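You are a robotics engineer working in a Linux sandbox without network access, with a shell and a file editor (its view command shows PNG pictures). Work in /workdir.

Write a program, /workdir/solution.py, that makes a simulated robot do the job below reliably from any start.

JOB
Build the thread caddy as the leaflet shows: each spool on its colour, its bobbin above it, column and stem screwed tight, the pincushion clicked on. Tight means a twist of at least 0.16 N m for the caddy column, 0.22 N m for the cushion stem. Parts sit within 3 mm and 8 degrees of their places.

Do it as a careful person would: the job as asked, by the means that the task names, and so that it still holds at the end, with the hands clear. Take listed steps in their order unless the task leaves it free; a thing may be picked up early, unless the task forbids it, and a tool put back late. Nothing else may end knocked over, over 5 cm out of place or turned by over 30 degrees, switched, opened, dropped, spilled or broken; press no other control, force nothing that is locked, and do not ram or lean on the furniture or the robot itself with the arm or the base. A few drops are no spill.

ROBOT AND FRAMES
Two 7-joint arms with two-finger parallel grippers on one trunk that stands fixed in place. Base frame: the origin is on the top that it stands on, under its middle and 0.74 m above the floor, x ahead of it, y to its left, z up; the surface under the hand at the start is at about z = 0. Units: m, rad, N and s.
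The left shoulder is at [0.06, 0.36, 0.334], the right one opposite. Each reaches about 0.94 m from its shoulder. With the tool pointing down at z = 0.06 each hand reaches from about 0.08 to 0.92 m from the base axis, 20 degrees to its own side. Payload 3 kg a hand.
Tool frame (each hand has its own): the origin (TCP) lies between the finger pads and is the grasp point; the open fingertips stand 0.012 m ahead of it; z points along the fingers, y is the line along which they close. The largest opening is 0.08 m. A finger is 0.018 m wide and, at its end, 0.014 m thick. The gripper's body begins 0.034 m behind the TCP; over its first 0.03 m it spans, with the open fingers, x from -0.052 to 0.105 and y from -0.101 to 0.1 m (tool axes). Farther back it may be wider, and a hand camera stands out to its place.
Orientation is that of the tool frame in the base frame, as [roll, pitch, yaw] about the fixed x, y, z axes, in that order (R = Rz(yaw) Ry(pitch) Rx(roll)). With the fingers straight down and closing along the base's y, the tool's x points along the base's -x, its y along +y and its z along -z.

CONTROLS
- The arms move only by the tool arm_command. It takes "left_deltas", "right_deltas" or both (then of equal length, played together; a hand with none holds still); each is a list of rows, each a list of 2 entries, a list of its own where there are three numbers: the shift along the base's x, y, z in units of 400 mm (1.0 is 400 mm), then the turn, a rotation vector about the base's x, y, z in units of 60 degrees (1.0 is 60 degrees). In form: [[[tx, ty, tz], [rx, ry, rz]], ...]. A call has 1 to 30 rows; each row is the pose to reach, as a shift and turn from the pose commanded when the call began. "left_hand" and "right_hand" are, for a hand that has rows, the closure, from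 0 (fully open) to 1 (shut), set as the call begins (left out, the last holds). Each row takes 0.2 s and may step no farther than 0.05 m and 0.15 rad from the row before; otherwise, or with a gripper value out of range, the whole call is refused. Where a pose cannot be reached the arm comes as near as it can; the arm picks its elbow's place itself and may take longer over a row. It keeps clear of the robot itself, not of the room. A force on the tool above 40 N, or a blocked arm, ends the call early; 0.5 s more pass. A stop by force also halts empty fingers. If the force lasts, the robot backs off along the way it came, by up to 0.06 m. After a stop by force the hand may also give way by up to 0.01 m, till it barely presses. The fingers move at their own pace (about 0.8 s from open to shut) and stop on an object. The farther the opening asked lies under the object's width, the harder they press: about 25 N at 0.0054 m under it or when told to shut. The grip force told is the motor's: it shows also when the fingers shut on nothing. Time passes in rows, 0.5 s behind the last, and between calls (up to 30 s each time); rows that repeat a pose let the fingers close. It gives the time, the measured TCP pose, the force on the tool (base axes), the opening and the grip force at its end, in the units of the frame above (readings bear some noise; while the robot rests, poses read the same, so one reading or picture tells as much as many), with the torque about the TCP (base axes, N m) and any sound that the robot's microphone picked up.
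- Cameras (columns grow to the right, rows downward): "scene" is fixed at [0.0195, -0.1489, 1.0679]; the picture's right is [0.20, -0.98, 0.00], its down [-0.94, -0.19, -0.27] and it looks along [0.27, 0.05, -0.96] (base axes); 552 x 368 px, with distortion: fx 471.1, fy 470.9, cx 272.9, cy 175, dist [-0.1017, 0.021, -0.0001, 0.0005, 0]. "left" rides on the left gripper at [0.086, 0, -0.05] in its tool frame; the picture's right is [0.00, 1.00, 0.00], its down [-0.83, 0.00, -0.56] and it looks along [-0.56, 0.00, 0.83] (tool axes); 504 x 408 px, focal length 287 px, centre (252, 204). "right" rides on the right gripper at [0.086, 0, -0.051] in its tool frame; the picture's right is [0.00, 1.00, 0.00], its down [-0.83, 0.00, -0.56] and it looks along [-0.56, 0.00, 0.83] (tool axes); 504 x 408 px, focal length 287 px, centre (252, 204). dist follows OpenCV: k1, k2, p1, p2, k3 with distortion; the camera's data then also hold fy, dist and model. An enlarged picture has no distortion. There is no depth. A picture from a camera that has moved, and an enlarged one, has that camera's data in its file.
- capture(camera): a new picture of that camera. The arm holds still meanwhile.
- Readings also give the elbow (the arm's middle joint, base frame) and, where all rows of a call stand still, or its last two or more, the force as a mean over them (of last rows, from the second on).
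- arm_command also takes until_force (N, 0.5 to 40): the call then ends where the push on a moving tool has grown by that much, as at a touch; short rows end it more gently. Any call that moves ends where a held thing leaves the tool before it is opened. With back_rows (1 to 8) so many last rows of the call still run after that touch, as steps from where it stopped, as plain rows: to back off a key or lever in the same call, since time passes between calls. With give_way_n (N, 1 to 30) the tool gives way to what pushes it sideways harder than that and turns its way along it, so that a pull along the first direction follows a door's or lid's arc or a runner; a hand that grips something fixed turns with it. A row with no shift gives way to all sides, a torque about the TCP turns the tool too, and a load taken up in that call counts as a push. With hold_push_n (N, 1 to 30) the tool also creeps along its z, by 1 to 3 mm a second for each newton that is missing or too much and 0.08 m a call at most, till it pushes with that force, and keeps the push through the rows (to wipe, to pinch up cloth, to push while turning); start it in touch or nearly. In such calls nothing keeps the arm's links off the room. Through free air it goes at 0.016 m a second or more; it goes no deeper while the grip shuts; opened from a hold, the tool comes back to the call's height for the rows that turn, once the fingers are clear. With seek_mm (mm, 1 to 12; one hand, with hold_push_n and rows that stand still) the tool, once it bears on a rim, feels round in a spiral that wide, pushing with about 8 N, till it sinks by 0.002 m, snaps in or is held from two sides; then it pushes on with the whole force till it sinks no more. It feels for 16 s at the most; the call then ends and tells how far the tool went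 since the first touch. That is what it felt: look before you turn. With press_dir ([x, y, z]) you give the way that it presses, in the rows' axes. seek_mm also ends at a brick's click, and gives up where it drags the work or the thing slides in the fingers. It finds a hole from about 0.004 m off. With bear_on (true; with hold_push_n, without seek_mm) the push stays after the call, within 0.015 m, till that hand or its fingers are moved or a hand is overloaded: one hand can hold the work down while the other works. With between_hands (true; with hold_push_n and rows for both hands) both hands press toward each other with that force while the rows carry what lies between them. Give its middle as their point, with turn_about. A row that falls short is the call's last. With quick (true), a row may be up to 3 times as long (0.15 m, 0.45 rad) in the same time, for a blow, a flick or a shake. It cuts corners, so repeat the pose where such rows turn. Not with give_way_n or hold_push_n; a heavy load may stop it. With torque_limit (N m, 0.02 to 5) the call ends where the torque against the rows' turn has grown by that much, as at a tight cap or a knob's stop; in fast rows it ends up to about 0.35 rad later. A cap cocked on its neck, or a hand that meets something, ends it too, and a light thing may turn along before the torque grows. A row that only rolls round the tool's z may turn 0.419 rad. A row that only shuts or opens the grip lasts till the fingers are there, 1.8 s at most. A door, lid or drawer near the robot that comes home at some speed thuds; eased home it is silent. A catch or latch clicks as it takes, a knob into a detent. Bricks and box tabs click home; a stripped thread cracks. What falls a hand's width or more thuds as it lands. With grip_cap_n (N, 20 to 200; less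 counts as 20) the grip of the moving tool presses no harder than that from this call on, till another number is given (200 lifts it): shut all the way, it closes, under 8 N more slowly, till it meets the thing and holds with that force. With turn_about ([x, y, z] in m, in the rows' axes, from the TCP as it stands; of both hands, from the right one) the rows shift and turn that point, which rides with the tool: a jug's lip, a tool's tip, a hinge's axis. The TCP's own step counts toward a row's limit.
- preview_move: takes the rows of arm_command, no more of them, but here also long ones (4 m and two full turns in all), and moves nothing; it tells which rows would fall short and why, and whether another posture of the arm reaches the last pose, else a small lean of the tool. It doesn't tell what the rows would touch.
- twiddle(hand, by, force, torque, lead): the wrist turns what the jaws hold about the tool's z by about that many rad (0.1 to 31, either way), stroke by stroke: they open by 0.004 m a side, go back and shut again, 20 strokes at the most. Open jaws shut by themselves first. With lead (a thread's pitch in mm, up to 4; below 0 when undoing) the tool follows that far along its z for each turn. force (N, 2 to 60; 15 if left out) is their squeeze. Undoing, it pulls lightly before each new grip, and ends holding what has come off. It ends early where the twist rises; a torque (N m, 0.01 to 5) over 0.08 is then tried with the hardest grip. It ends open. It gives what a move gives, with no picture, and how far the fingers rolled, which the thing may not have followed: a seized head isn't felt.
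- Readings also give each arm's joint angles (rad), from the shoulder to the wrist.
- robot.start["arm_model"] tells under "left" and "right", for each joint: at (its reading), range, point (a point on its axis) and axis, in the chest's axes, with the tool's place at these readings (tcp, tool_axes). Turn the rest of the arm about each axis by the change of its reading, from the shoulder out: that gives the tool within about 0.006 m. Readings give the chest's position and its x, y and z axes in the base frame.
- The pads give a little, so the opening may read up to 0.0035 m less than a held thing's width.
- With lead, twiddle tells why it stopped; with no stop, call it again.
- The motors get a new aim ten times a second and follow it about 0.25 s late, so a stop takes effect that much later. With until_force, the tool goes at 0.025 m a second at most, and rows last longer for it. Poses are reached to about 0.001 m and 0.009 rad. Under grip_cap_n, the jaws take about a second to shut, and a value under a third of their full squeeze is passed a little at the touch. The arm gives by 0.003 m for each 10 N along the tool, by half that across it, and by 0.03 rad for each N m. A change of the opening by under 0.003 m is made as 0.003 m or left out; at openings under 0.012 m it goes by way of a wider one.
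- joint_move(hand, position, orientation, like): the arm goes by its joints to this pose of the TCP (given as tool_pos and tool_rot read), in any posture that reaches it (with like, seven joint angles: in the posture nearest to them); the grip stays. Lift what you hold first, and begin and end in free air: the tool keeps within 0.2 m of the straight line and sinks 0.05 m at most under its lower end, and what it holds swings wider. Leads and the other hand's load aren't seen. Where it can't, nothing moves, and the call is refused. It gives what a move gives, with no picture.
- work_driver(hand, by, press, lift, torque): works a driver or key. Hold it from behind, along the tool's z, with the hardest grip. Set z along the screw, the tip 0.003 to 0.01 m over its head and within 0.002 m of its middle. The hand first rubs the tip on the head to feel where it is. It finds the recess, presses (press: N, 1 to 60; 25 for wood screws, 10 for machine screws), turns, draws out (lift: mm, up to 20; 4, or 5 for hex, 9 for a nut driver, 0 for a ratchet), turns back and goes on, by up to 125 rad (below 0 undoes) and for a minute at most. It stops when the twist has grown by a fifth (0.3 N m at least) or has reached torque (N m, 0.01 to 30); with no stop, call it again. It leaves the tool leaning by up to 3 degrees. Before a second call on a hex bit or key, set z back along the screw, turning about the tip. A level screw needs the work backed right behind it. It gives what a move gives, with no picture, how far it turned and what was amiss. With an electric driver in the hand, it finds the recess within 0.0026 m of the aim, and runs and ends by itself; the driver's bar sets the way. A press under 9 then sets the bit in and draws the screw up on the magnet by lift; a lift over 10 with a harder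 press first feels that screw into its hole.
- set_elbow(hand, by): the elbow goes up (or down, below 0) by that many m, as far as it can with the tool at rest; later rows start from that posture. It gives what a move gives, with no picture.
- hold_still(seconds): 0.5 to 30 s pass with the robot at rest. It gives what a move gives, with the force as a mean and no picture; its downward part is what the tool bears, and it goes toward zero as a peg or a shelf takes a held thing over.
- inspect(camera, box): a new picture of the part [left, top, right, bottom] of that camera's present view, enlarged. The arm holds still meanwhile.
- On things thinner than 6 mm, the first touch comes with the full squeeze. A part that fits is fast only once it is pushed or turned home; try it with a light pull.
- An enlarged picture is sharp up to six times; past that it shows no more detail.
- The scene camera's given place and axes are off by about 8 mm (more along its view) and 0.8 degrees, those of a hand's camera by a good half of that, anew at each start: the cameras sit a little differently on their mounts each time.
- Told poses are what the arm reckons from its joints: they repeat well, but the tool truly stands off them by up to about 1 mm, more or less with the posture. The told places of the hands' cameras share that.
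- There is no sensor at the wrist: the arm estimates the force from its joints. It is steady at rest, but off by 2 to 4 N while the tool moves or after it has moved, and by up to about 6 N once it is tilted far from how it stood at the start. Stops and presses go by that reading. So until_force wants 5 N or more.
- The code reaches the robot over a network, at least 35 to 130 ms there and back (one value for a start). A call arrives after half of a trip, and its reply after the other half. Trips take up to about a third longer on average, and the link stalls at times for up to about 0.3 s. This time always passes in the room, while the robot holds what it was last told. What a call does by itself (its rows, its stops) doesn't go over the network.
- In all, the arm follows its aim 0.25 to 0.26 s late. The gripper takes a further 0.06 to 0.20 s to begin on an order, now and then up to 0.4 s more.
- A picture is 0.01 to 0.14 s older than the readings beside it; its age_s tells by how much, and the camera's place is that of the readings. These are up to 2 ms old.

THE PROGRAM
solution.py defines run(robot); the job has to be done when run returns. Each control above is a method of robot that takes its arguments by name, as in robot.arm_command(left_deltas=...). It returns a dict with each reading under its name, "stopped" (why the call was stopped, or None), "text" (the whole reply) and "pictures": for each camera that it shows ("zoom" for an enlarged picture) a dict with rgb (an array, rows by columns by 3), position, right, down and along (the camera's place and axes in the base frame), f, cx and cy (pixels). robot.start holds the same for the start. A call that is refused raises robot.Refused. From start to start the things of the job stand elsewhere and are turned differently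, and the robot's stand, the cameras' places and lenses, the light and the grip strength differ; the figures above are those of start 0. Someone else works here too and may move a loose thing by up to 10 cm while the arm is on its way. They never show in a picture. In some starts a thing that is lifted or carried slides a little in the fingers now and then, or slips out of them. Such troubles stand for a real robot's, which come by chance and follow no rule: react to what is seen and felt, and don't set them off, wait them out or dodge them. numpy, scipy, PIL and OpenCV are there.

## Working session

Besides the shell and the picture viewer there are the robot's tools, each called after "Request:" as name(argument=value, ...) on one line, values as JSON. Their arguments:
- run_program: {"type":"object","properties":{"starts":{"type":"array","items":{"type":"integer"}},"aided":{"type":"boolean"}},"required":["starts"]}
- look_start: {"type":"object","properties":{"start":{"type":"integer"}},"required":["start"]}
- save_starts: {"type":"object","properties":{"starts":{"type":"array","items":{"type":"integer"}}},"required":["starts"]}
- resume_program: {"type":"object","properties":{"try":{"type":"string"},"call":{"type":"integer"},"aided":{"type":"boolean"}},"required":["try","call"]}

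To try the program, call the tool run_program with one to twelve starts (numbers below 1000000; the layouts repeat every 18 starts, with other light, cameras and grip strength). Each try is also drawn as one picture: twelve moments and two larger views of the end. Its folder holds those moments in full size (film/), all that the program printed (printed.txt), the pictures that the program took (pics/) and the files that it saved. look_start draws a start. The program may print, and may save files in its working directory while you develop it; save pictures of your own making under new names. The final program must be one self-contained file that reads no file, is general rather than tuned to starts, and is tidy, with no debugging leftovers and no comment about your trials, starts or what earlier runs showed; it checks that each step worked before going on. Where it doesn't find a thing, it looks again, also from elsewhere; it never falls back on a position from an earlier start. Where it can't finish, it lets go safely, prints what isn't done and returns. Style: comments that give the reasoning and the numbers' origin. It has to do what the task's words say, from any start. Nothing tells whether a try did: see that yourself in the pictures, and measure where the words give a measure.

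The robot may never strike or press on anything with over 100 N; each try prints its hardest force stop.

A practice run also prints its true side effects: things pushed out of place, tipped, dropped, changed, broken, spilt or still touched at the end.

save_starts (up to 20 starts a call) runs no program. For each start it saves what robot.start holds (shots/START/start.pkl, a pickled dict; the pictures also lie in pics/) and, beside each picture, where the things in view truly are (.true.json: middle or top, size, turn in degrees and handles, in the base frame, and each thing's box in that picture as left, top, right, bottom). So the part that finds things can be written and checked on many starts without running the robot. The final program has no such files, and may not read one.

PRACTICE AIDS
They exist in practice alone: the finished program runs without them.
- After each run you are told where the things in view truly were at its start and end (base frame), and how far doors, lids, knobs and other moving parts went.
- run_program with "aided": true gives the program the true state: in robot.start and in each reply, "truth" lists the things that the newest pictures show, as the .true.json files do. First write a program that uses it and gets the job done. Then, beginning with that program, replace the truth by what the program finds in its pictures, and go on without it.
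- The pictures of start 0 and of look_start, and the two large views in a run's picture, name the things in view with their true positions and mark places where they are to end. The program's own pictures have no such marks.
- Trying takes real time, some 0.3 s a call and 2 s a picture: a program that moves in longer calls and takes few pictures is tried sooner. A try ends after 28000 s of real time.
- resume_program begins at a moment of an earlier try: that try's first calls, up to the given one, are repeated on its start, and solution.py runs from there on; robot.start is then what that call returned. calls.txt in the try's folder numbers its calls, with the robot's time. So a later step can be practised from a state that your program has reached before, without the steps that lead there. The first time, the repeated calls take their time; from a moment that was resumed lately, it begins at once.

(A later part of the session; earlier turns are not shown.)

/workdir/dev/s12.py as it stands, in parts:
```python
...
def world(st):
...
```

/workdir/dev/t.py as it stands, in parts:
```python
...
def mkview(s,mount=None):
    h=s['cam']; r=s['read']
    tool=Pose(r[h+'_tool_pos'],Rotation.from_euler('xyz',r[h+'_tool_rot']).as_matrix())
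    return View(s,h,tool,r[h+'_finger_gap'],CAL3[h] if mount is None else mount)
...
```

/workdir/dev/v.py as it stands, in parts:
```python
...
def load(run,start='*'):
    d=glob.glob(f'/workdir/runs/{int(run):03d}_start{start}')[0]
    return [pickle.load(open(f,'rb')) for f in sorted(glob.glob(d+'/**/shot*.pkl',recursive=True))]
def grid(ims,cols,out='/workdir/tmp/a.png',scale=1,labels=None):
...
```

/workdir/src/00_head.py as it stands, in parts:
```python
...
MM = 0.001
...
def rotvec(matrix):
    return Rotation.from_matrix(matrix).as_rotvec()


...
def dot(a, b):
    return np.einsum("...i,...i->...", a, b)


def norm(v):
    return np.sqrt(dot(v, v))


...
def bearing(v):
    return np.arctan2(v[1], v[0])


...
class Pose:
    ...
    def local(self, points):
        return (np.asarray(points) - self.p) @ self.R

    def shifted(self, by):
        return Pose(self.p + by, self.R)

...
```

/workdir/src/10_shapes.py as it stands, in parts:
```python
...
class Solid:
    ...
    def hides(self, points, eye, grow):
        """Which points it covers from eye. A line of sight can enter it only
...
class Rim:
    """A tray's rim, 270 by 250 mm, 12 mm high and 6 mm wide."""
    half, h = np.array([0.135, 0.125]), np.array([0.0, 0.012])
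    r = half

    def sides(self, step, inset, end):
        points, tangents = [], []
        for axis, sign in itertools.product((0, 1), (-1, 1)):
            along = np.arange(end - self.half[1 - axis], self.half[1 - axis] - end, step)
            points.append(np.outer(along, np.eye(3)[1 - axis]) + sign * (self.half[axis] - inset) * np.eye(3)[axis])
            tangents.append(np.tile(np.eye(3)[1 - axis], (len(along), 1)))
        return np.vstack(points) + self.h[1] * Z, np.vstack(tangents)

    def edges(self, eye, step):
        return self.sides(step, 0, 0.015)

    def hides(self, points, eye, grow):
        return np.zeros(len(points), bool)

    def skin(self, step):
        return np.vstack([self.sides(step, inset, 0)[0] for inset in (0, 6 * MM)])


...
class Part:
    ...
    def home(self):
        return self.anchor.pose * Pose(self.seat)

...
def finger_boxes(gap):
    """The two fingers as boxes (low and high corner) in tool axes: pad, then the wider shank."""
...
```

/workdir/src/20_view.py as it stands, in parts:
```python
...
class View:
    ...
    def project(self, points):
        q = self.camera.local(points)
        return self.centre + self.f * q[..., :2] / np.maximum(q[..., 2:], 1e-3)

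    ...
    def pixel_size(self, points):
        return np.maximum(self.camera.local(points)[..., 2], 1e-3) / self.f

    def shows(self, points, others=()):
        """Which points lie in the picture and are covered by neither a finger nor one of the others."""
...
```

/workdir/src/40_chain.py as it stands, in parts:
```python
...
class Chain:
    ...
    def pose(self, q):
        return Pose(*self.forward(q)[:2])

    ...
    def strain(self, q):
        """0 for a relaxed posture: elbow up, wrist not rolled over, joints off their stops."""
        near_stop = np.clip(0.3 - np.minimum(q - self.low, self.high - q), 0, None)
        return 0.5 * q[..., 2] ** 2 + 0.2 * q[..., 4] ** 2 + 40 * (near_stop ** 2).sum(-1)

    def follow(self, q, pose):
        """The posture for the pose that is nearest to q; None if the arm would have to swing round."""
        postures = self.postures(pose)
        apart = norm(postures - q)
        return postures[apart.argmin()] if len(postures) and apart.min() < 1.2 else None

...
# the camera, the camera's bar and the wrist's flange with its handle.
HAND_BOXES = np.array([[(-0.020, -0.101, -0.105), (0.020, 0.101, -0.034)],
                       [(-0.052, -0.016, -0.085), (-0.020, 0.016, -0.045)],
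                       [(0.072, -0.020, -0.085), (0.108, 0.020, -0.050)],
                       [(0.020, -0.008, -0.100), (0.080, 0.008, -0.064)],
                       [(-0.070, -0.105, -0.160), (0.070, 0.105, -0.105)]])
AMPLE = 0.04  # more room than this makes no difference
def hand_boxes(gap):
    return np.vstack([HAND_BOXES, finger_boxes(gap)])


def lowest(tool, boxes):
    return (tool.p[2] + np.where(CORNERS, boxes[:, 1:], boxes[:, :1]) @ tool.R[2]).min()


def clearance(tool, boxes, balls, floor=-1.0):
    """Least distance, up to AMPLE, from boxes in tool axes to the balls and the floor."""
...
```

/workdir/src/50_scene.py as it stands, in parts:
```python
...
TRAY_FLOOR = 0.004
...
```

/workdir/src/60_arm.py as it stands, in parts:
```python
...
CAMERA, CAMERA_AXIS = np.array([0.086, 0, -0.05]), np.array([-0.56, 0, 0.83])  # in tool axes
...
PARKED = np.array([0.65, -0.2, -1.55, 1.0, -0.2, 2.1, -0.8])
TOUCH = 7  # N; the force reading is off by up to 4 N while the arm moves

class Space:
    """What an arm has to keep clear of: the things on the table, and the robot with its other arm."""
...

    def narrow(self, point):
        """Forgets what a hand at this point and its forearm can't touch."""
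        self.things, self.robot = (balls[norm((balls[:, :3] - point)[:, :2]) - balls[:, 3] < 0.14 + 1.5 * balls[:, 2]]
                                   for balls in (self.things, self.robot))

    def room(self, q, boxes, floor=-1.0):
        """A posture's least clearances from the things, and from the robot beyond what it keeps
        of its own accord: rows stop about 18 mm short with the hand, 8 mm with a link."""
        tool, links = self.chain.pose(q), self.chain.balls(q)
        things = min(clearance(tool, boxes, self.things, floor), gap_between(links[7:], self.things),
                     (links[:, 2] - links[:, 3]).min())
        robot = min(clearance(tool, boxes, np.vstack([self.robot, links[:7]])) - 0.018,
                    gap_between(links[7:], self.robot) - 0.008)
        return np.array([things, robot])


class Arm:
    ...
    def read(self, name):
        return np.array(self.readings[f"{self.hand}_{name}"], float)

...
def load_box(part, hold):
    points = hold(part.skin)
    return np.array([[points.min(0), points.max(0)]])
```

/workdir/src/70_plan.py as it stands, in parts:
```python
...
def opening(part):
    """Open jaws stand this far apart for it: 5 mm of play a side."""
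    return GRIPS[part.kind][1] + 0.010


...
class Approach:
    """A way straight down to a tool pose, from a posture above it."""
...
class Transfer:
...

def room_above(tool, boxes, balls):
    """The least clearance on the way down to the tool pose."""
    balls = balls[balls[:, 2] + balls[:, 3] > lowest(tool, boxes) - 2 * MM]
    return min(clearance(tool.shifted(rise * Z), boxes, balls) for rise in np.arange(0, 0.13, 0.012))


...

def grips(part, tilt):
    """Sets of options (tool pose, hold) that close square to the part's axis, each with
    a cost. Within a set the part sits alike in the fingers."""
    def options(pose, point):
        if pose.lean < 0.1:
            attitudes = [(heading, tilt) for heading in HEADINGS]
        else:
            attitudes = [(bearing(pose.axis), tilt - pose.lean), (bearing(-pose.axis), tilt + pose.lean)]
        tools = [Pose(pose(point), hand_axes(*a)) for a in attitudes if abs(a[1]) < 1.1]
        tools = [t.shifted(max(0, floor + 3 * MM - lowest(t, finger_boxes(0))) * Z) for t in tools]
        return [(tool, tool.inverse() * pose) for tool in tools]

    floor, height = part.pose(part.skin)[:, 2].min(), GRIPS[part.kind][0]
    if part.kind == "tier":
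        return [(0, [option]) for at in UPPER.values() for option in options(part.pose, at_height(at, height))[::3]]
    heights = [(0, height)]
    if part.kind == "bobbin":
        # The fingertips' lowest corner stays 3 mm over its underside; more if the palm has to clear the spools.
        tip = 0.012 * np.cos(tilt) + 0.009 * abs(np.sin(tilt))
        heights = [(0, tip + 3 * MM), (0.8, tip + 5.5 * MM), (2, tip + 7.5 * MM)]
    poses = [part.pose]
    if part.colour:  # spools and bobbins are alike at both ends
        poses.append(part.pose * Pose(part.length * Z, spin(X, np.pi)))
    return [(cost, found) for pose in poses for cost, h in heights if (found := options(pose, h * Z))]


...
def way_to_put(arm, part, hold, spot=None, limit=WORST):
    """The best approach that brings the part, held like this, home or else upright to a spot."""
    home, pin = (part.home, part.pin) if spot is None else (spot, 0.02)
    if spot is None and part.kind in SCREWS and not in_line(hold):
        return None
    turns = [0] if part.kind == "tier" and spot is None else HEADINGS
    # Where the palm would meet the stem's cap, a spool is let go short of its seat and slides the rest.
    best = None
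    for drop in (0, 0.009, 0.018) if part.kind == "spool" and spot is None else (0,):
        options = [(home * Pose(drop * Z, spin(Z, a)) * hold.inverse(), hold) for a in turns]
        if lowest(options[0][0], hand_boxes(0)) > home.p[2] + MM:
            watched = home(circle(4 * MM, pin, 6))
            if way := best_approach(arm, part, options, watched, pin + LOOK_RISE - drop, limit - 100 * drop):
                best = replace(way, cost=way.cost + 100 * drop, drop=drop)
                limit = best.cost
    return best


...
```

```bash
cd /workdir && python3 - <<'EOF'
p='src/70_plan.py'; s=open(p).read()
a=s.index('def room_above'); b=s.index('def grips')
s=s[:a]+'''def tops(balls):
    """Only the highest of the balls that stand over each square millimetre."""
    balls = balls[np.argsort(-balls[:, 2])]
    return balls[np.unique(np.round(balls[:, :2] / MM) @ [1, 1e4], return_index=True)[1]]


def room_above(tool, boxes, balls):
    """The least clearance on the way straight down to a tool pose whose y is level. A ball
    that lies beyond a box in a level or downward direction does so all the way up."""
    down = np.arctan2(-tool.R[2, 0], -tool.R[2, 2])
    angles = np.clip(np.pi / 4 * (np.round(down / (np.pi / 4)) + np.arange(-3, 4)), down - np.pi / 2, down + np.pi / 2)
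    directions = np.c_[np.sin(angles), np.cos(angles)]
    ends = dot(np.where(directions > 0, boxes[:, 1:, ::2], boxes[:, :1, ::2]), directions)
    centres = tool.local(balls[:, :3]).T
    beyond = ((directions @ centres[::2])[None] - ends[..., None]).max(1)
    beside = np.maximum(boxes[:, 0, 1:2] - centres[1], centres[1] - boxes[:, 1, 1:2])
    distance = np.sqrt((np.maximum(beyond, 0) ** 2 + np.maximum(beside, 0) ** 2).min(0)) - balls[:, 3]
    return distance.min(initial=AMPLE)


def best_approach(arm, part, options, watched, watch_from, limit):
    """The cheapest of the options (tool pose, hold) to come down to with open jaws, or
    None. Costs are for little room, a tilted hand, a strained arm, likeness to a try that
    failed, and watched points that the camera can't see when it is watch_from higher."""
    scene, chain, boxes = arm.scene, arm.chain, hand_boxes(opening(part))
    space, others = Space(arm, but=part), scene.near(watched[0], part)
    near = space.things[norm((space.things[:, :3] - watched[0])[:, :2]) < 0.25]
    near = tops(near[near[:, 2] + near[:, 3] > lowest(options[0][0], boxes) - 2 * MM])
    rated = []
    for tool, hold in options:
        pitch = np.pi - tool.lean
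        cost = 1.25 * pitch ** 2 + 0.25 * (pitch > 0.1) + 2 * sum(
            norm(tool.p - t.p) < 0.03 and norm(rotvec(tool.R @ t.R.T)) < 0.6 for t in arm.shunned)
        if cost < limit and (room := room_above(tool, boxes, near)) > 2 * MM:
            rated.append((cost + 0.008 / room, tool, hold))
    best = None
    for cost, tool, hold in sorted(rated, key=lambda r: r[0]):
        postures = chain.postures(tool) if cost < limit else np.zeros((0, 7))
        postures = postures[np.argsort(chain.strain(postures))[:32:8]]
        postures = postures[cost + chain.strain(postures) < limit]
        if not len(postures) or clearance(tool, boxes[:5], space.robot) < HAND_KEEPS:
            continue
        eye = tool(CAMERA) + watch_from * Z
        cost += 2 * np.any([o.hides(watched, eye, o.pose, MM) for o in others] or [False], 0).mean()
        loaded = np.vstack([boxes, load_box(part, hold)])
        starts = (tool.shifted(rise * Z) for rise in np.arange(watch_from, 0.3, 0.015) if cost < limit)
        start = next((s for s in starts if clearance(s, loaded, near, scene.safe_level) > 0.021), None)
        for q in postures if start else ():
            room = space.room(q, boxes[:5])
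            if np.all(room > (2 * MM, 0)) and (above := chain.follow(q, start)) is not None:
                things, robot = np.minimum(room, space.room(above, loaded))
                total = cost + max(chain.strain(q), chain.strain(above)) + 40 * (AMPLE - HAND_KEEPS - robot)
                if things > 2 * MM and robot > 0 and total < limit:
                    best, limit = Approach(arm, tool, hold, above, total), total
                    break
    return best


'''+s[b:]
open(p,'w').write(s)
p='src/60_arm.py'; s=open(p).read()
a=s.index('    def narrow'); b=s.index('    def room(self')
s=s[:a]+s[b:]
s=s.replace('''        """A posture's least clearances from the things, and from the robot beyond what it keeps
        of its own accord: rows stop about 18 mm short with the hand, 8 mm with a link."""''','''        """A posture's least clearances from the things, and from the robot beyond what it keeps anyway."""''')
s=s.replace("links[:7]])) - 0.018,","links[:7]])) - HAND_KEEPS,").replace("self.robot) - 0.008)","self.robot) - LINK_KEEPS)")
s=s.replace("TOUCH = 7 ","HAND_KEEPS, LINK_KEEPS = 0.018, 0.008  # the robot stops about this far short of itself\nTOUCH = 7 ")
open(p,'w').write(s)
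EOF
cd dev; export OMP_NUM_THREADS=1; (timeout 550 python3 s12.py 0 1 2 3 4 6 > /tmp/o1.txt 2>&1 &  timeout 550 python3 s12.py 7 8 10 11 14 16 17 > /tmp/o2.txt 2>&1; wait); cat /tmp/o1.txt /tmp/o2.txt
```

```text
START 0 [ 0.26 -0.13 -0.  ] 2 12743
yellow bobbin [ 0.1  -0.47] FAIL 9.6s
red bobbin    [0.18 0.1 ] |  r 1.50 hd -170 p 0.00 d0 > r 0.77 hd   40 p 0.00 d0 to [ 0.42 -0.2 ] |  l 0.76 hd   40 p 0.00 d0 > l 0.61 hd  155 p 0.00 d0 4.9s
total 52s
START 1 [ 0.31  0.1  -0.  ] 2 12743
teal bobbin   [0.29 0.45] |  l 2.46 hd   80 p -0.80 d0 > l 2.89 hd   57 p -0.80 d0 15.2s
purple bobbin [0.26 0.35] |  r 3.56 hd  180 p -0.25 d0 > r 1.10 hd  -62 p -0.25 d0 2.9s
total 54s
START 2 [0.31 0.02 0.  ] 2 12743
total 39s
START 3 [0.3  0.09 0.  ] 2 12743
red bobbin    [0.33 0.33] | pink spool r 0.20 hd -140 p 0.00 d0 > r 0.26 hd   18 p 0.00 d0 to [0.45 0.03] |  r 0.52 hd -140 p 0.00 d0 > r 0.61 hd -156 p 0.00 d0 12.9s
total 48s
START 4 [0.25 0.25 0.  ] 2 12743
column        [0.37 0.6 ] |  l 0.22 hd  -20 p 0.00 d0 > l 0.20 hd   49 p 0.00 d0 to [0.42 0.18] |  r 0.20 hd   50 p 0.00 d0 > r 0.20 hd    6 p 0.00 d0 2.3s
teal bobbin   [0.19 0.59] |  l 3.94 hd   90 p -0.25 d0 > l 0.99 hd  -60 p -0.25 d0 to [0.42 0.18] |  r 0.75 hd   40 p 0.00 d0 > r 0.78 hd  156 p 0.00 d0 9.2s
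yellow bobbin [ 0.04 -0.13] |  l 0.56 hd  100 p 0.00 d0 > l 0.76 hd   40 p 0.00 d0 to [0.42 0.18] |  r 0.75 hd   40 p 0.00 d0 > r 0.63 hd   -4 p 0.00 d0 5.1s
red bobbin    [0.19 0.49] | pink spool l 2.33 hd   10 p -0.80 d0 > l 1.83 hd  -91 p -0.80 d0 to [0.28 0.04] |  l 5.28 hd   30 p -0.50 d0 > l 1.49 hd  -60 p -0.50 d0 to [0.51 0.19] |  r 0.78 hd   80 p 0.25 d0 > r 1.44 hd  156 p 0.25 d0 16.7s
blue spool    [0.29 0.51] |  l 0.84 hd -130 p 0.50 d0 > l 0.76 hd  129 p 0.50 d0 to [0.38 0.  ] |  r 0.20 hd -120 p 0.00 d0 > r 4.61 hd  156 p 0.00 d18 21.3s
pink bobbin   [0.19 0.54] |  l 2.53 hd  150 p -0.25 d0 > l 0.53 hd  130 p -0.25 d0 to [0.38 0.  ] |  r 0.53 hd -130 p -0.25 d0 > r 0.97 hd   66 p -0.25 d0 14.5s
purple bobbin [0.24 0.41] |  l 5.39 hd   80 p -0.80 d0 > l 1.87 hd  -54 p -0.80 d0 4.4s
total 99s
START 6 [ 0.25  0.13 -0.  ] 2 12743
column        [0.39 0.47] |  l 0.53 hd   10 p -0.25 d0 > l 0.62 hd -159 p -0.25 d0 to [0.49 0.04] |  r 0.23 hd   60 p 0.00 d0 > r 0.20 hd  -11 p 0.00 d0 2.6s
teal bobbin   [0.21 0.47] |  l 2.55 hd   60 p -0.80 d0 > l 1.48 hd  -43 p -0.80 d0 to [0.49 0.04] |  r 0.42 hd   80 p 0.00 d0 > r 0.60 hd  139 p 0.00 d0 7.5s
red bobbin    [0.21 0.34] | pink spool r 1.35 hd  130 p 0.25 d0 > r 0.57 hd   80 p 0.25 d0 to [0.49 0.04] |  r 2.15 hd  180 p 0.25 d0 > r 1.02 hd   37 p 0.25 d0 12.0s
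purple bobbin [0.23 0.29] FAIL 2.9s
blue bobbin   [ 0.18 -0.16] |  l 4.47 hd  180 p -0.50 d0 > l 0.88 hd  -70 p -0.50 d0 to [0.49 0.04] |  r 0.59 hd   90 p 0.25 d0 > r 1.01 hd   -1 p 0.25 d0 2.5s
total 66s
START 7 [0.24 0.25 0.  ] 2 12743
column        [0.36 0.59] |  l 0.36 hd   -0 p 0.00 d0 > l 0.23 hd   50 p 0.00 d0 to [0.4  0.18] |  r 0.20 hd   50 p 0.00 d0 > r 0.20 hd  136 p 0.00 d0 2.5s
teal bobbin   [0.17 0.59] |  l 4.34 hd   -0 p 0.25 d0 > l 1.75 hd   42 p 0.25 d0 to [0.4  0.18] |  r 0.67 hd   40 p 0.00 d0 > r 1.20 hd  146 p 0.00 d0 9.8s
green bobbin  [0.2  0.08] |  r 3.99 hd   -0 p 0.00 d0 > r 0.62 hd   66 p 0.00 d0 3.4s
red bobbin    [0.18 0.49] | pink spool l 2.51 hd -120 p 0.80 d0 > l 1.88 hd   90 p 0.80 d0 to [0.26 0.05] | blue spool l 1.12 hd   10 p -0.50 d0 > l 1.82 hd  -60 p -0.50 d0 to [0.4  0.18] | purple spool l 1.26 hd   70 p -0.80 d0 > l 1.84 hd  -60 p -0.80 d0 to [0.49 0.19] |  l 2.96 hd   50 p -0.80 d0 > l 3.14 hd -111 p -0.80 d0 to [ 0.22 -0.  ] |  r 0.55 hd -170 p 0.00 d0 > r 0.87 hd  146 p 0.00 d0 36.4s
blue spool    [0.4  0.18] |  r 0.27 hd   20 p 0.00 d0 > r 5.09 hd  156 p 0.00 d18 12.2s
pink bobbin   [0.18 0.53] |  l 1.81 hd   50 p -0.80 d0 > l 1.47 hd  -60 p -0.80 d0 to [0.36 0.01] |  r 0.53 hd -130 p -0.25 d0 > r 1.45 hd   56 p -0.25 d0 16.6s
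purple bobbin [0.18 0.43] |  l 4.16 hd   40 p -0.80 d0 > l 1.87 hd  -54 p -0.80 d0 10.1s
total 115s
START 8 [0.27 0.09 0.  ] 2 12743
teal bobbin   [0.24 0.43] |  l 4.14 hd   70 p -0.80 d0 > l 1.34 hd  -50 p -0.80 d0 to [ 0.52 -0.01] |  r 0.41 hd   80 p 0.00 d0 > r 0.60 hd  139 p 0.00 d0 6.4s
yellow bobbin [ 0.2  -0.27] FAIL 1.1s
total 49s
START 10 [ 0.28  0.21 -0.  ] 2 12743
column        [0.43 0.55] |  l 0.20 hd   40 p 0.00 d0 > l 0.20 hd -109 p 0.00 d0 to [0.43 0.12] |  r 0.20 hd   60 p 0.00 d0 > r 0.20 hd  168 p 0.00 d0 2.7s
teal bobbin   [0.28 0.56] |  l 1.68 hd   70 p -0.25 d0 > l 0.93 hd  -70 p -0.25 d0 to [0.43 0.12] |  r 0.53 hd  120 p 0.00 d0 > r 0.60 hd  138 p 0.00 d0 6.8s
red bobbin    [0.22 0.46] FAIL 1.6s
pink spool    [0.3  0.43] |  l 2.53 hd  -40 p -0.80 d0 > l 2.41 hd   48 p -0.80 d0 6.7s
blue spool    [0.35 0.47] |  l 0.89 hd   20 p -0.25 d0 > l 0.53 hd  130 p -0.25 d0 to [ 0.37 -0.  ] |  r 0.53 hd -130 p -0.25 d0 > r 1.48 hd  168 p -0.25 d0 8.3s
pink bobbin   [0.25 0.5 ] |  l 1.57 hd   -0 p -0.80 d0 > l 2.65 hd   47 p -0.80 d0 11.7s
total 72s
START 11 [0.27 0.14 0.  ] 2 12743
teal bobbin   [0.25 0.49] |  l 2.11 hd   90 p -0.80 d0 > l 1.43 hd  -40 p -0.80 d0 to [0.52 0.06] |  r 0.36 hd   80 p 0.00 d0 > r 0.60 hd  141 p 0.00 d0 5.9s
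green bobbin  [ 0.21 -0.03] FAIL 1.9s
red bobbin    [0.2  0.37] | pink spool r 0.87 hd -170 p 0.00 d0 > r 0.28 hd   30 p 0.00 d0 to [0.43 0.1 ] | blue spool r 0.57 hd  150 p 0.25 d0 > r 0.60 hd   81 p 0.25 d0 to [0.52 0.06] |  r 3.20 hd  180 p 0.50 d0 > r 1.60 hd   21 p 0.50 d0 12.0s
total 59s
START 14 [ 0.32  0.07 -0.  ] 2 12743
green bobbin  [ 0.25 -0.09] FAIL 1.9s
red bobbin    [0.26 0.3 ] |  r 5.67 hd  -10 p -0.25 d0 > r 0.97 hd  139 p -0.25 d0 1.7s
total 47s
START 16 [ 0.32  0.2  -0.  ] 2 12743
teal bobbin   [0.27 0.54] |  l 3.13 hd   -0 p -0.50 d0 > l 1.06 hd  -60 p -0.50 d0 to [0.56 0.1 ] |  r 0.42 hd   70 p 0.00 d0 > r 0.60 hd  137 p 0.00 d0 4.6s
red bobbin    [0.27 0.43] | pink spool r 0.20 hd -100 p 0.00 d0 > r 0.20 hd  -31 p 0.00 d0 to [ 0.31 -0.02] | purple spool l 1.25 hd   10 p -0.25 d0 > l 0.74 hd  -40 p -0.25 d0 to [0.42 0.1 ] | blue spool l 0.53 hd   10 p -0.25 d0 > l 0.75 hd -151 p -0.25 d0 to [0.56 0.1 ] | purple bobbin l 5.83 hd   30 p -0.80 d0 > l 2.17 hd -121 p -0.80 d0 to [ 0.26 -0.06] |  l 2.17 hd  -10 p -0.80 d0 > l 4.28 hd -122 p -0.80 d0 28.3s
total 64s
START 17 [0.31 0.01 0.  ] 2 12743
purple bobbin [0.24 0.18] |  r 3.26 hd  140 p -0.50 d0 > r 1.44 hd  -54 p -0.50 d0 4.2s
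total 33s
```

```bash
cd /workdir/dev && cat > s14.py <<'EOF'
from s12 import *
def setup(st,name):
    sc,arms=world(st)
    for p in sc.parts:
        if p.name==name: return sc,arms,p
        p.pose=p.home; p.fitted=True
def why(st,name):
    sc,arms,part=setup(st,name); print('==',st,name,part.pose.p,[(o.name,round(norm((o.pose.p-part.pose.p)[:2]),3)) for o in sc.near(part.pose.p,part) if not o.fitted])
    boxes=hand_boxes(opening(part)); out=[]
    for arm in arms:
        space=Space(arm,but=part); near=space.things[norm((space.things[:,:3]-part.pose.p)[:,:2])<.25]
        for tilt in TILTS:
            for c,options in grips(part,tilt):
                nr=tops(near[near[:,2]+near[:,3]>lowest(options[0][0],boxes)-2*MM])
                for tool,hold in options:
                    r=room_above(tool,boxes,nr)
                    if r<0.5*MM: continue
                    Q=arm.chain.postures(tool)
                    if not len(Q): continue
                    Q=Q[np.argsort(arm.chain.strain(Q))[::6]]
                    hr=clearance(tool,boxes[:5],space.robot)
                    rm=np.array([space.room(q,boxes[:5]) for q in Q]); k=np.argmax(np.minimum(rm.min(1),.004)-1e-4*arm.chain.strain(Q))
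                    out.append((min(r,rm[k].min(),.004)-1e-4*arm.chain.strain(Q[k]),f'{arm.hand[0]} c{c} t{tilt} hd {np.degrees(bearing(-tool.R[:,0])):.0f} room {r*1000:.1f} handrobot {hr*1000:.0f} rooms {rm[k]*1000} strain {arm.chain.strain(Q[k]):.1f} q {Q[k]}'))
    for o in sorted(out,key=lambda o:-o[0])[:5]: print('   ',o[1])
if __name__=='__main__':
    for a in sys.argv[1:]:
        st,c=a.split(':'); why(int(st),c+' bobbin')
EOF
export OMP_NUM_THREADS=1; (timeout 550 python3 s14.py 0:yellow 6:purple 8:yellow > /tmp/o1.txt 2>&1 &  timeout 550 python3 s14.py 10:red 11:green 14:green > /tmp/o2.txt 2>&1; wait); cat /tmp/o1.txt /tmp/o2.txt
```

```text
== 0 yellow bobbin [ 0.1  -0.47  0.  ] []
    r c0 t-1.05 hd -70 room 4.5 handrobot 40 rooms [ 4.57 22.  ] strain 0.2 q [-1.23  0.43  0.01  2.8   0.    0.96  0.01]
    r c0 t1.05 hd 110 room 4.5 handrobot 40 rooms [ 4.57 22.  ] strain 0.2 q [-1.17  0.43 -0.03  2.8   0.03  0.96 -3.16]
    r c0 t-1.05 hd -60 room 4.5 handrobot 40 rooms [ 4.49 22.  ] strain 0.2 q [-1.18  0.43  0.05  2.8  -0.11  0.96  0.03]
    r c0 t1.05 hd 120 room 4.5 handrobot 40 rooms [ 4.49 22.  ] strain 0.2 q [-1.2   0.43  0.06  2.8  -0.12  0.96 -3.1 ]
    r c0 t-1.05 hd -80 room 4.3 handrobot 40 rooms [ 4.38 22.  ] strain 0.2 q [-1.2   0.43 -0.07  2.8   0.15  0.96 -0.05]
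== 6 purple bobbin [0.23 0.29 0.  ] [('base', np.float64(0.162))]
    r c2 t-0.5 hd 50 room 0.9 handrobot 21 rooms [30.81  3.21] strain 0.0 q [ 1.08  1.16  0.31  1.03 -0.09  1.45  0.44]
    r c2 t0.5 hd -130 room 0.9 handrobot 21 rooms [30.38  3.21] strain 0.1 q [ 1.07  1.16  0.32  1.03 -0.11  1.45 -2.7 ]
    l c2 t-0.5 hd 50 room 0.9 handrobot 21 rooms [34.59  3.2 ] strain 1.9 q [-0.37  0.58  0.13  2.64 -2.56 -0.4  -3.1 ]
    l c2 t0.5 hd -130 room 0.9 handrobot 21 rooms [34.59  3.2 ] strain 1.9 q [-0.37  0.58  0.13  2.64 -2.56 -0.4   0.03]
    l c2 t-0.8 hd 60 room 1.6 handrobot 17 rooms [23.68 -0.88] strain 2.0 q [-2.13  1.34  0.9   2.91 -1.31  1.11  1.5 ]
== 8 yellow bobbin [ 0.2  -0.27  0.  ] [('orange bobbin', np.float64(0.126)), ('tier', np.float64(0.179)), ('blue bobbin', np.float64(0.155))]
    l c2 t0.5 hd -90 room 1.1 handrobot 25 rooms [6.92 6.71] strain 0.0 q [ 1.11  0.77  0.21  2.08 -0.09 -0.17 -0.25]
    l c2 t-0.5 hd 90 room 1.1 handrobot 25 rooms [22.37  6.71] strain 0.0 q [ 1.11  0.77  0.2   2.08 -0.16 -0.17 -3.33]
    r c2 t-0.5 hd 90 room 1.1 handrobot 25 rooms [22.37  6.71] strain 2.5 q [ 1.08  0.57  0.02  2.64  2.58 -0.45 -3.04]
    r c2 t0.5 hd -90 room 1.1 handrobot 25 rooms [6.92 6.71] strain 2.5 q [ 1.08  0.57  0.02  2.63  2.59 -0.45  0.09]
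    l c2 t0.5 hd 180 room 0.8 handrobot 40 rooms [ 4.1 22. ] strain 0.1 q [ 1.11  0.85  0.16  1.63  0.45  0.9  -2.24]
== 10 red bobbin [0.22 0.46 0.  ] [('pink spool', np.float64(0.083)), ('purple spool', np.float64(0.081)), ('blue spool', np.float64(0.131)), ('pink bobbin', np.float64(0.049)), ('purple bobbin', np.float64(0.105))]
    l c2 t-0.25 hd -0 room 2.8 handrobot 39 rooms [ 4.18 20.86] strain 1.4 q [-0.6   0.45  0.34  2.69  2.45 -0.34 -2.73]
    l c2 t-0.25 hd -10 room 2.3 handrobot 40 rooms [ 6.03 22.  ] strain 1.3 q [-0.52  0.44  0.33  2.73  2.35 -0.33 -2.73]
    l c2 t-0.25 hd 10 room 1.6 handrobot 31 rooms [ 5.03 13.05] strain 1.6 q [-0.68  0.46  0.36  2.66  2.53 -0.35 -2.7 ]
    l c2 t-0.25 hd -20 room 1.1 handrobot 26 rooms [7.62 8.45] strain 1.1 q [-0.4   0.42  0.28  2.76  2.27 -0.3  -2.76]
    l c0.8 t-0.25 hd -0 room 0.9 handrobot 39 rooms [ 3.52 20.65] strain 1.4 q [-0.6   0.46  0.35  2.69  2.43 -0.34 -2.7 ]
== 11 green bobbin [ 0.21 -0.03  0.  ] [('base', np.float64(0.181)), ('orange bobbin', np.float64(0.1)), ('blue bobbin', np.float64(0.095))]
    r c2 t-0.8 hd -0 room 1.4 handrobot 40 rooms [ 4.31 22.  ] strain 0.1 q [0.77 0.46 0.14 2.43 0.69 0.94 0.29]
    l c2 t-0.8 hd -0 room 1.4 handrobot 40 rooms [ 4.31 22.  ] strain 0.1 q [0.81 0.53 0.17 2.3  0.69 0.96 0.38]
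    l c2 t-0.8 hd -110 room 1.2 handrobot 40 rooms [ 8.45 22.  ] strain 0.0 q [ 1.47  0.59 -0.11  2.14 -0.37  1.14 -0.28]
    l c2 t0.8 hd 70 room 1.2 handrobot 40 rooms [ 3.95 22.  ] strain 0.0 q [ 1.32  0.59  0.04  2.14 -0.45  1.17 -3.36]
    l c2 t-0.8 hd -80 room 1.1 handrobot 40 rooms [ 6.1 22. ] strain 0.0 q [ 1.27  0.64 -0.02  2.04 -0.1   1.26 -0.08]
== 14 green bobbin [ 0.25 -0.09  0.  ] [('base', np.float64(0.176)), ('orange bobbin', np.float64(0.09)), ('blue bobbin', np.float64(0.119))]
    l c2 t-0.8 hd -10 room 1.1 handrobot 40 rooms [ 3.02 22.  ] strain 0.1 q [0.88 0.69 0.13 1.97 0.53 1.14 0.44]
    r c2 t0.8 hd 170 room 1.1 handrobot 40 rooms [ 3.02 22.  ] strain 0.1 q [ 0.87  0.41 -0.14  2.53  0.82  0.98 -2.99]
    l c2 t0.8 hd 170 room 1.1 handrobot 40 rooms [ 3.03 22.  ] strain 0.1 q [ 0.48  0.77  0.53  1.99  0.22  1.05 -2.5 ]
    r c2 t-0.8 hd -10 room 1.1 handrobot 40 rooms [ 3.02 22.  ] strain 0.2 q [ 0.9   0.41 -0.17  2.53  0.83  0.98  0.15]
    r c2 t-0.5 hd 80 room 0.7 handrobot 40 rooms [ 2.29 22.  ] strain 0.1 q [ 1.56  0.37 -0.47  2.61  0.02  0.68 -0.34]
```

```bash
cd /workdir/dev && cat > s15.py <<'EOF'
from s14 import *
ims=[]
for a in sys.argv[1:]:
    st,c=a.split(':'); st=int(st)
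    sc,arms,part=setup(st,c+' bobbin')
    print(a,[np.round((Rim.half-np.abs(t.pose.local(part.pose.p)[:2]))*1000,1) for t in sc.trays])
    S=load(RUNS[st],st); V=[mkview(s,np.zeros(6)) for s in S]
    V=[v for v in V if v.shows(part.pose.p[None])[0] and np.all(np.abs(v.project(part.pose.p)-v.size/2)<v.size/2-30)]
    V.sort(key=lambda v:v.pixel_size(part.pose.p))
    for v in V[:2]:
        c=v.project(part.pose.p); h=0.09/v.pixel_size(part.pose.p)
        M=np.array([[200/h,0,200-c[0]*200/h],[0,200/h,200-c[1]*200/h]])
        ims.append(cv2.warpAffine(v.rgb,M,(400,400),flags=cv2.INTER_CUBIC))
grid(ims,4)
EOF
OMP_NUM_THREADS=1 timeout 300 python3 s15.py 11:green 14:green 8:yellow 6:purple 10:red 7:red
```

```text
11:green [array([  18.2, -302.8]), array([16.9, 33.3])]
14:green [array([  23.6, -300.5]), array([21.9, 26. ])]
8:yellow [array([  22.8, -497. ]), array([17.2, 19.4])]
6:purple [array([65.6, 25.3]), array([  65. , -294.6])]
10:red [array([ 14.8, 110.4]), array([  13.3, -378.7])]
7:red [array([43.6, 99.5]), array([  26.6, -365.3])]
```

View /workdir/tmp/a.png

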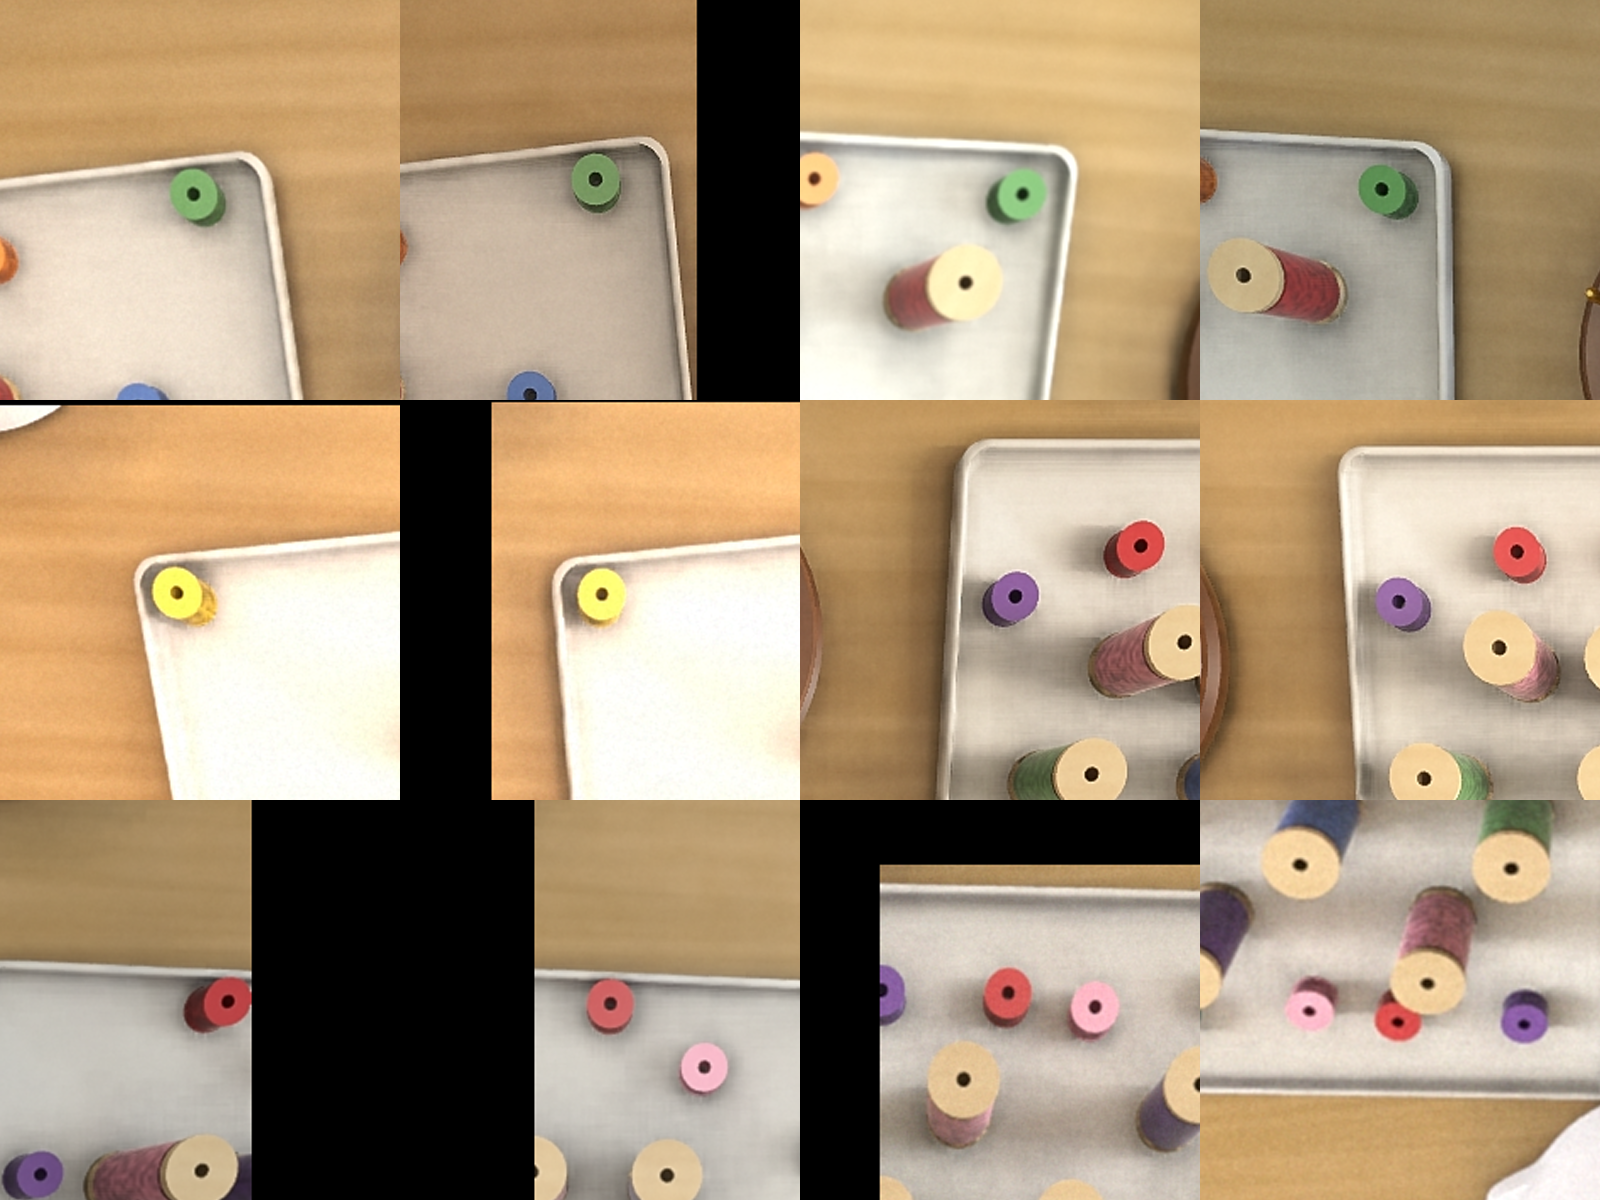

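```bash
cd /workdir && python3 - <<'EOF'
p='src/10_shapes.py'; s=open(p).read()
s=s.replace('''12 mm high and 6 mm wide."""''','''12 mm high and 4 mm wide."""''')
s=s.replace('''        return np.vstack([self.sides(step, inset, 0)[0] for inset in (0, 6 * MM)])''','''        """3 mm lower than it is, for the fingertips may rest on it to take a bobbin out of a corner."""
        return np.vstack([self.sides(step, inset, 0)[0] for inset in (0, 4 * MM)]) - 3 * MM * Z''')
open(p,'w').write(s)
p='src/70_plan.py'; s=open(p).read()
s=s.replace('''    space, others = Space(arm, but=part), scene.near(watched[0], part)
    near =''','''    if lowest(options[0][0], HAND_BOXES) < TRAY_FLOOR + 3 * MM:
        return None
    space, others = Space(arm, but=part), scene.near(watched[0], part)
    near =''')
s=s.replace("if lowest(options[0][0], hand_boxes(0)) > home.p[2] + MM:","if lowest(options[0][0], finger_boxes(0)) > home.p[2] + MM:")
s=s.replace("boxes[:5]","HAND_BOXES")
s=s.replace("more if the palm has to clear the spools.","more to clear a rim, or spools with the palm.")
open(p,'w').write(s)
EOF
cd dev; export OMP_NUM_THREADS=1; (timeout 550 python3 s12.py 0 1 2 3 4 6 > /tmp/o1.txt 2>&1 &  timeout 550 python3 s12.py 7 8 10 11 14 16 17 > /tmp/o2.txt 2>&1; wait); cat /tmp/o1.txt /tmp/o2.txt | cut -c1-330
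```

```text
START 0 [ 0.26 -0.13 -0.  ] 2 12743
yellow bobbin [ 0.1  -0.47] FAIL 6.1s
red bobbin    [0.18 0.1 ] |  r 1.44 hd -160 p 0.00 d0 > r 0.66 hd   40 p 0.00 d0 to [ 0.42 -0.2 ] |  l 0.65 hd   40 p 0.00 d0 > l 0.61 hd  155 p 0.00 d0 5.8s
total 45s
START 1 [ 0.31  0.1  -0.  ] 2 12743
teal bobbin   [0.29 0.45] |  l 2.14 hd   80 p -0.80 d0 > l 2.89 hd   57 p -0.80 d0 13.5s
total 59s
START 2 [0.31 0.02 0.  ] 2 12743
total 38s
START 3 [0.3  0.09 0.  ] 2 12743
red bobbin    [0.33 0.33] | pink spool r 0.20 hd -140 p 0.00 d0 > r 0.26 hd   18 p 0.00 d0 to [0.45 0.03] |  r 0.52 hd -140 p 0.00 d0 > r 0.61 hd -156 p 0.00 d0 12.2s
total 49s
START 4 [0.25 0.25 0.  ] 2 12743
column        [0.37 0.6 ] |  l 0.22 hd  -20 p 0.00 d0 > l 0.20 hd   49 p 0.00 d0 to [0.42 0.18] |  r 0.20 hd   50 p 0.00 d0 > r 0.20 hd    6 p 0.00 d0 2.3s
teal bobbin   [0.19 0.59] |  l 3.94 hd   90 p -0.25 d0 > l 0.99 hd  -60 p -0.25 d0 to [0.42 0.18] |  r 0.61 hd   40 p 0.00 d0 > r 0.78 hd  156 p 0.00 d0 8.2s
yellow bobbin [ 0.04 -0.13] |  l 0.56 hd  100 p 0.00 d0 > l 0.62 hd   40 p 0.00 d0 to [0.42 0.18] |  r 0.61 hd   40 p 0.00 d0 > r 0.63 hd   -4 p 0.00 d0 4.3s
red bobbin    [0.19 0.49] | pink spool l 2.33 hd   10 p -0.80 d0 > l 1.83 hd  -91 p -0.80 d0 to [0.28 0.04] |  l 5.28 hd   30 p -0.50 d0 > l 1.49 hd  -60 p -0.50 d0 to [0.51 0.19] |  r 0.78 hd   80 p 0.25 d0 > r 1.44 hd  156 p 0.25 d0 14.1s
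blue spool    [0.29 0.51] |  l 0.84 hd -130 p 0.50 d0 > l 0.76 hd  129 p 0.50 d0 to [0.38 0.  ] |  r 0.20 hd -120 p 0.00 d0 > r 4.61 hd  156 p 0.00 d18 18.5s
pink bobbin   [0.19 0.54] |  l 2.41 hd  150 p -0.25 d0 > l 0.53 hd  130 p -0.25 d0 to [0.38 0.  ] |  r 0.53 hd -130 p -0.25 d0 > r 0.97 hd   66 p -0.25 d0 15.2s
purple bobbin [0.24 0.41] |  l 3.90 hd   40 p -0.80 d0 > l 1.87 hd  -54 p -0.80 d0 4.9s
total 93s
START 6 [ 0.25  0.13 -0.  ] 2 12743
column        [0.39 0.47] |  l 0.53 hd   10 p -0.25 d0 > l 0.62 hd -159 p -0.25 d0 to [0.49 0.04] |  r 0.23 hd   60 p 0.00 d0 > r 0.20 hd  -11 p 0.00 d0 2.5s
teal bobbin   [0.21 0.47] |  l 2.40 hd   60 p -0.80 d0 > l 1.48 hd  -43 p -0.80 d0 to [0.49 0.04] |  r 0.42 hd   80 p 0.00 d0 > r 0.60 hd  139 p 0.00 d0 6.7s
red bobbin    [0.21 0.34] | pink spool r 1.35 hd  130 p 0.25 d0 > r 0.57 hd   80 p 0.25 d0 to [0.49 0.04] |  r 2.15 hd  180 p 0.25 d0 > r 1.02 hd   37 p 0.25 d0 9.9s
blue bobbin   [ 0.18 -0.16] |  l 2.20 hd  100 p 0.00 d0 > l 0.21 hd   60 p 0.00 d0 to [0.45 0.04] |  r 0.54 hd   50 p 0.25 d0 > r 1.01 hd   -1 p 0.25 d0 8.0s
total 65s
START 7 [0.24 0.25 0.  ] 2 12743
column        [0.36 0.59] |  l 0.36 hd   -0 p 0.00 d0 > l 0.23 hd   50 p 0.00 d0 to [0.4  0.18] |  r 0.20 hd   50 p 0.00 d0 > r 0.20 hd  136 p 0.00 d0 2.4s
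teal bobbin   [0.17 0.59] |  l 4.20 hd   -0 p 0.25 d0 > l 1.75 hd   42 p 0.25 d0 to [0.4  0.18] |  r 0.56 hd   40 p 0.00 d0 > r 1.20 hd  146 p 0.00 d0 8.9s
red bobbin    [0.18 0.49] | pink spool r 2.54 hd  -40 p -0.80 d0 > r 1.99 hd  110 p -0.80 d0 to [0.26 0.05] | purple spool l 1.21 hd   70 p -0.50 d0 > l 1.76 hd  -60 p -0.50 d0 to [0.4  0.18] |  l 3.85 hd   40 p -0.80 d0 > l 2.51 hd -111 p -0.80 d0 to [ 0.22 -0.  ] |  r 0.55 hd -170 p 0.00 d0 > r 0.87 hd  146 p 0.00 d0 20.8s
blue spool    [0.28 0.51] |  l 1.01 hd   40 p -0.50 d0 > l 0.76 hd  -50 p -0.50 d0 to [0.36 0.01] |  r 0.20 hd  120 p 0.00 d0 > r 5.09 hd  156 p 0.00 d18 19.1s
pink bobbin   [0.18 0.53] |  l 1.68 hd   50 p -0.80 d0 > l 1.41 hd  -60 p -0.80 d0 to [0.36 0.01] |  r 0.53 hd -130 p -0.25 d0 > r 1.45 hd   56 p -0.25 d0 16.0s
purple bobbin [0.18 0.43] |  l 3.91 hd   30 p -0.80 d0 > l 1.87 hd  -54 p -0.80 d0 7.5s
total 102s
START 8 [0.27 0.09 0.  ] 2 12743
teal bobbin   [0.24 0.43] |  l 3.82 hd   80 p -0.80 d0 > l 1.33 hd  -50 p -0.80 d0 to [ 0.52 -0.01] |  r 0.41 hd   80 p 0.00 d0 > r 0.60 hd  139 p 0.00 d0 5.6s
total 51s
START 10 [ 0.28  0.21 -0.  ] 2 12743
column        [0.43 0.55] |  l 0.20 hd   40 p 0.00 d0 > l 0.20 hd -109 p 0.00 d0 to [0.43 0.12] |  r 0.20 hd   60 p 0.00 d0 > r 0.20 hd  168 p 0.00 d0 2.6s
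teal bobbin   [0.28 0.56] |  l 1.59 hd   70 p -0.25 d0 > l 0.93 hd  -70 p -0.25 d0 to [0.43 0.12] |  r 0.53 hd  120 p 0.00 d0 > r 0.60 hd  138 p 0.00 d0 7.0s
red bobbin    [0.22 0.46] | pink spool r 1.14 hd  -90 p -0.25 d0 > r 0.60 hd  -20 p -0.25 d0 to [0.28 0.  ] | purple spool l 1.21 hd   20 p -0.50 d0 > l 1.14 hd   30 p -0.50 d0 to [0.43 0.12] |  r 4.69 hd  -40 p -0.80 d0 > r 3.09 hd -133 p -0.80 d0 19.3s
blue spool    [0.35 0.47] |  l 0.89 hd   20 p -0.25 d0 > l 0.53 hd  130 p -0.25 d0 to [ 0.37 -0.  ] |  r 0.53 hd -130 p -0.25 d0 > r 1.48 hd  168 p -0.25 d0 7.5s
pink bobbin   [0.25 0.5 ] |  l 1.55 hd   10 p -0.80 d0 > l 2.65 hd   47 p -0.80 d0 16.1s
total 87s
START 11 [0.27 0.14 0.  ] 2 12743
teal bobbin   [0.25 0.49] |  l 2.11 hd   90 p -0.80 d0 > l 1.43 hd  -40 p -0.80 d0 to [0.52 0.06] |  r 0.36 hd   80 p 0.00 d0 > r 0.60 hd  141 p 0.00 d0 6.3s
red bobbin    [0.2  0.37] | pink spool r 0.87 hd -170 p 0.00 d0 > r 0.28 hd   30 p 0.00 d0 to [0.43 0.1 ] | blue spool r 0.57 hd  150 p 0.25 d0 > r 0.60 hd   81 p 0.25 d0 to [0.52 0.06] |  r 1.99 hd  180 p 0.50 d0 > r 1.60 hd   21 p 0.50 d0 14.1s
total 57s
START 14 [ 0.32  0.07 -0.  ] 2 12743
total 54s
START 16 [ 0.32  0.2  -0.  ] 2 12743
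teal bobbin   [0.27 0.54] |  l 2.09 hd   -0 p -0.50 d0 > l 1.06 hd  -60 p -0.50 d0 to [0.56 0.1 ] |  r 0.42 hd   70 p 0.00 d0 > r 0.60 hd  137 p 0.00 d0 7.3s
red bobbin    [0.27 0.43] | pink spool r 0.20 hd -100 p 0.00 d0 > r 0.20 hd  -31 p 0.00 d0 to [ 0.31 -0.02] | purple spool l 1.25 hd   10 p -0.25 d0 > l 0.74 hd  -40 p -0.25 d0 to [0.42 0.1 ] |  r 3.16 hd  -40 p -0.50 d0 > r 1.24 hd  148 p -0.50 d0 26.0s
blue spool    [0.39 0.45] |  l 0.53 hd -150 p 0.25 d0 > l 0.53 hd  129 p 0.25 d0 to [ 0.4  -0.02] |  r 0.53 hd   40 p -0.25 d0 > r 1.14 hd  177 p -0.25 d0 5.5s
total 78s
START 17 [0.31 0.01 0.  ] 2 12743
total 37s
```

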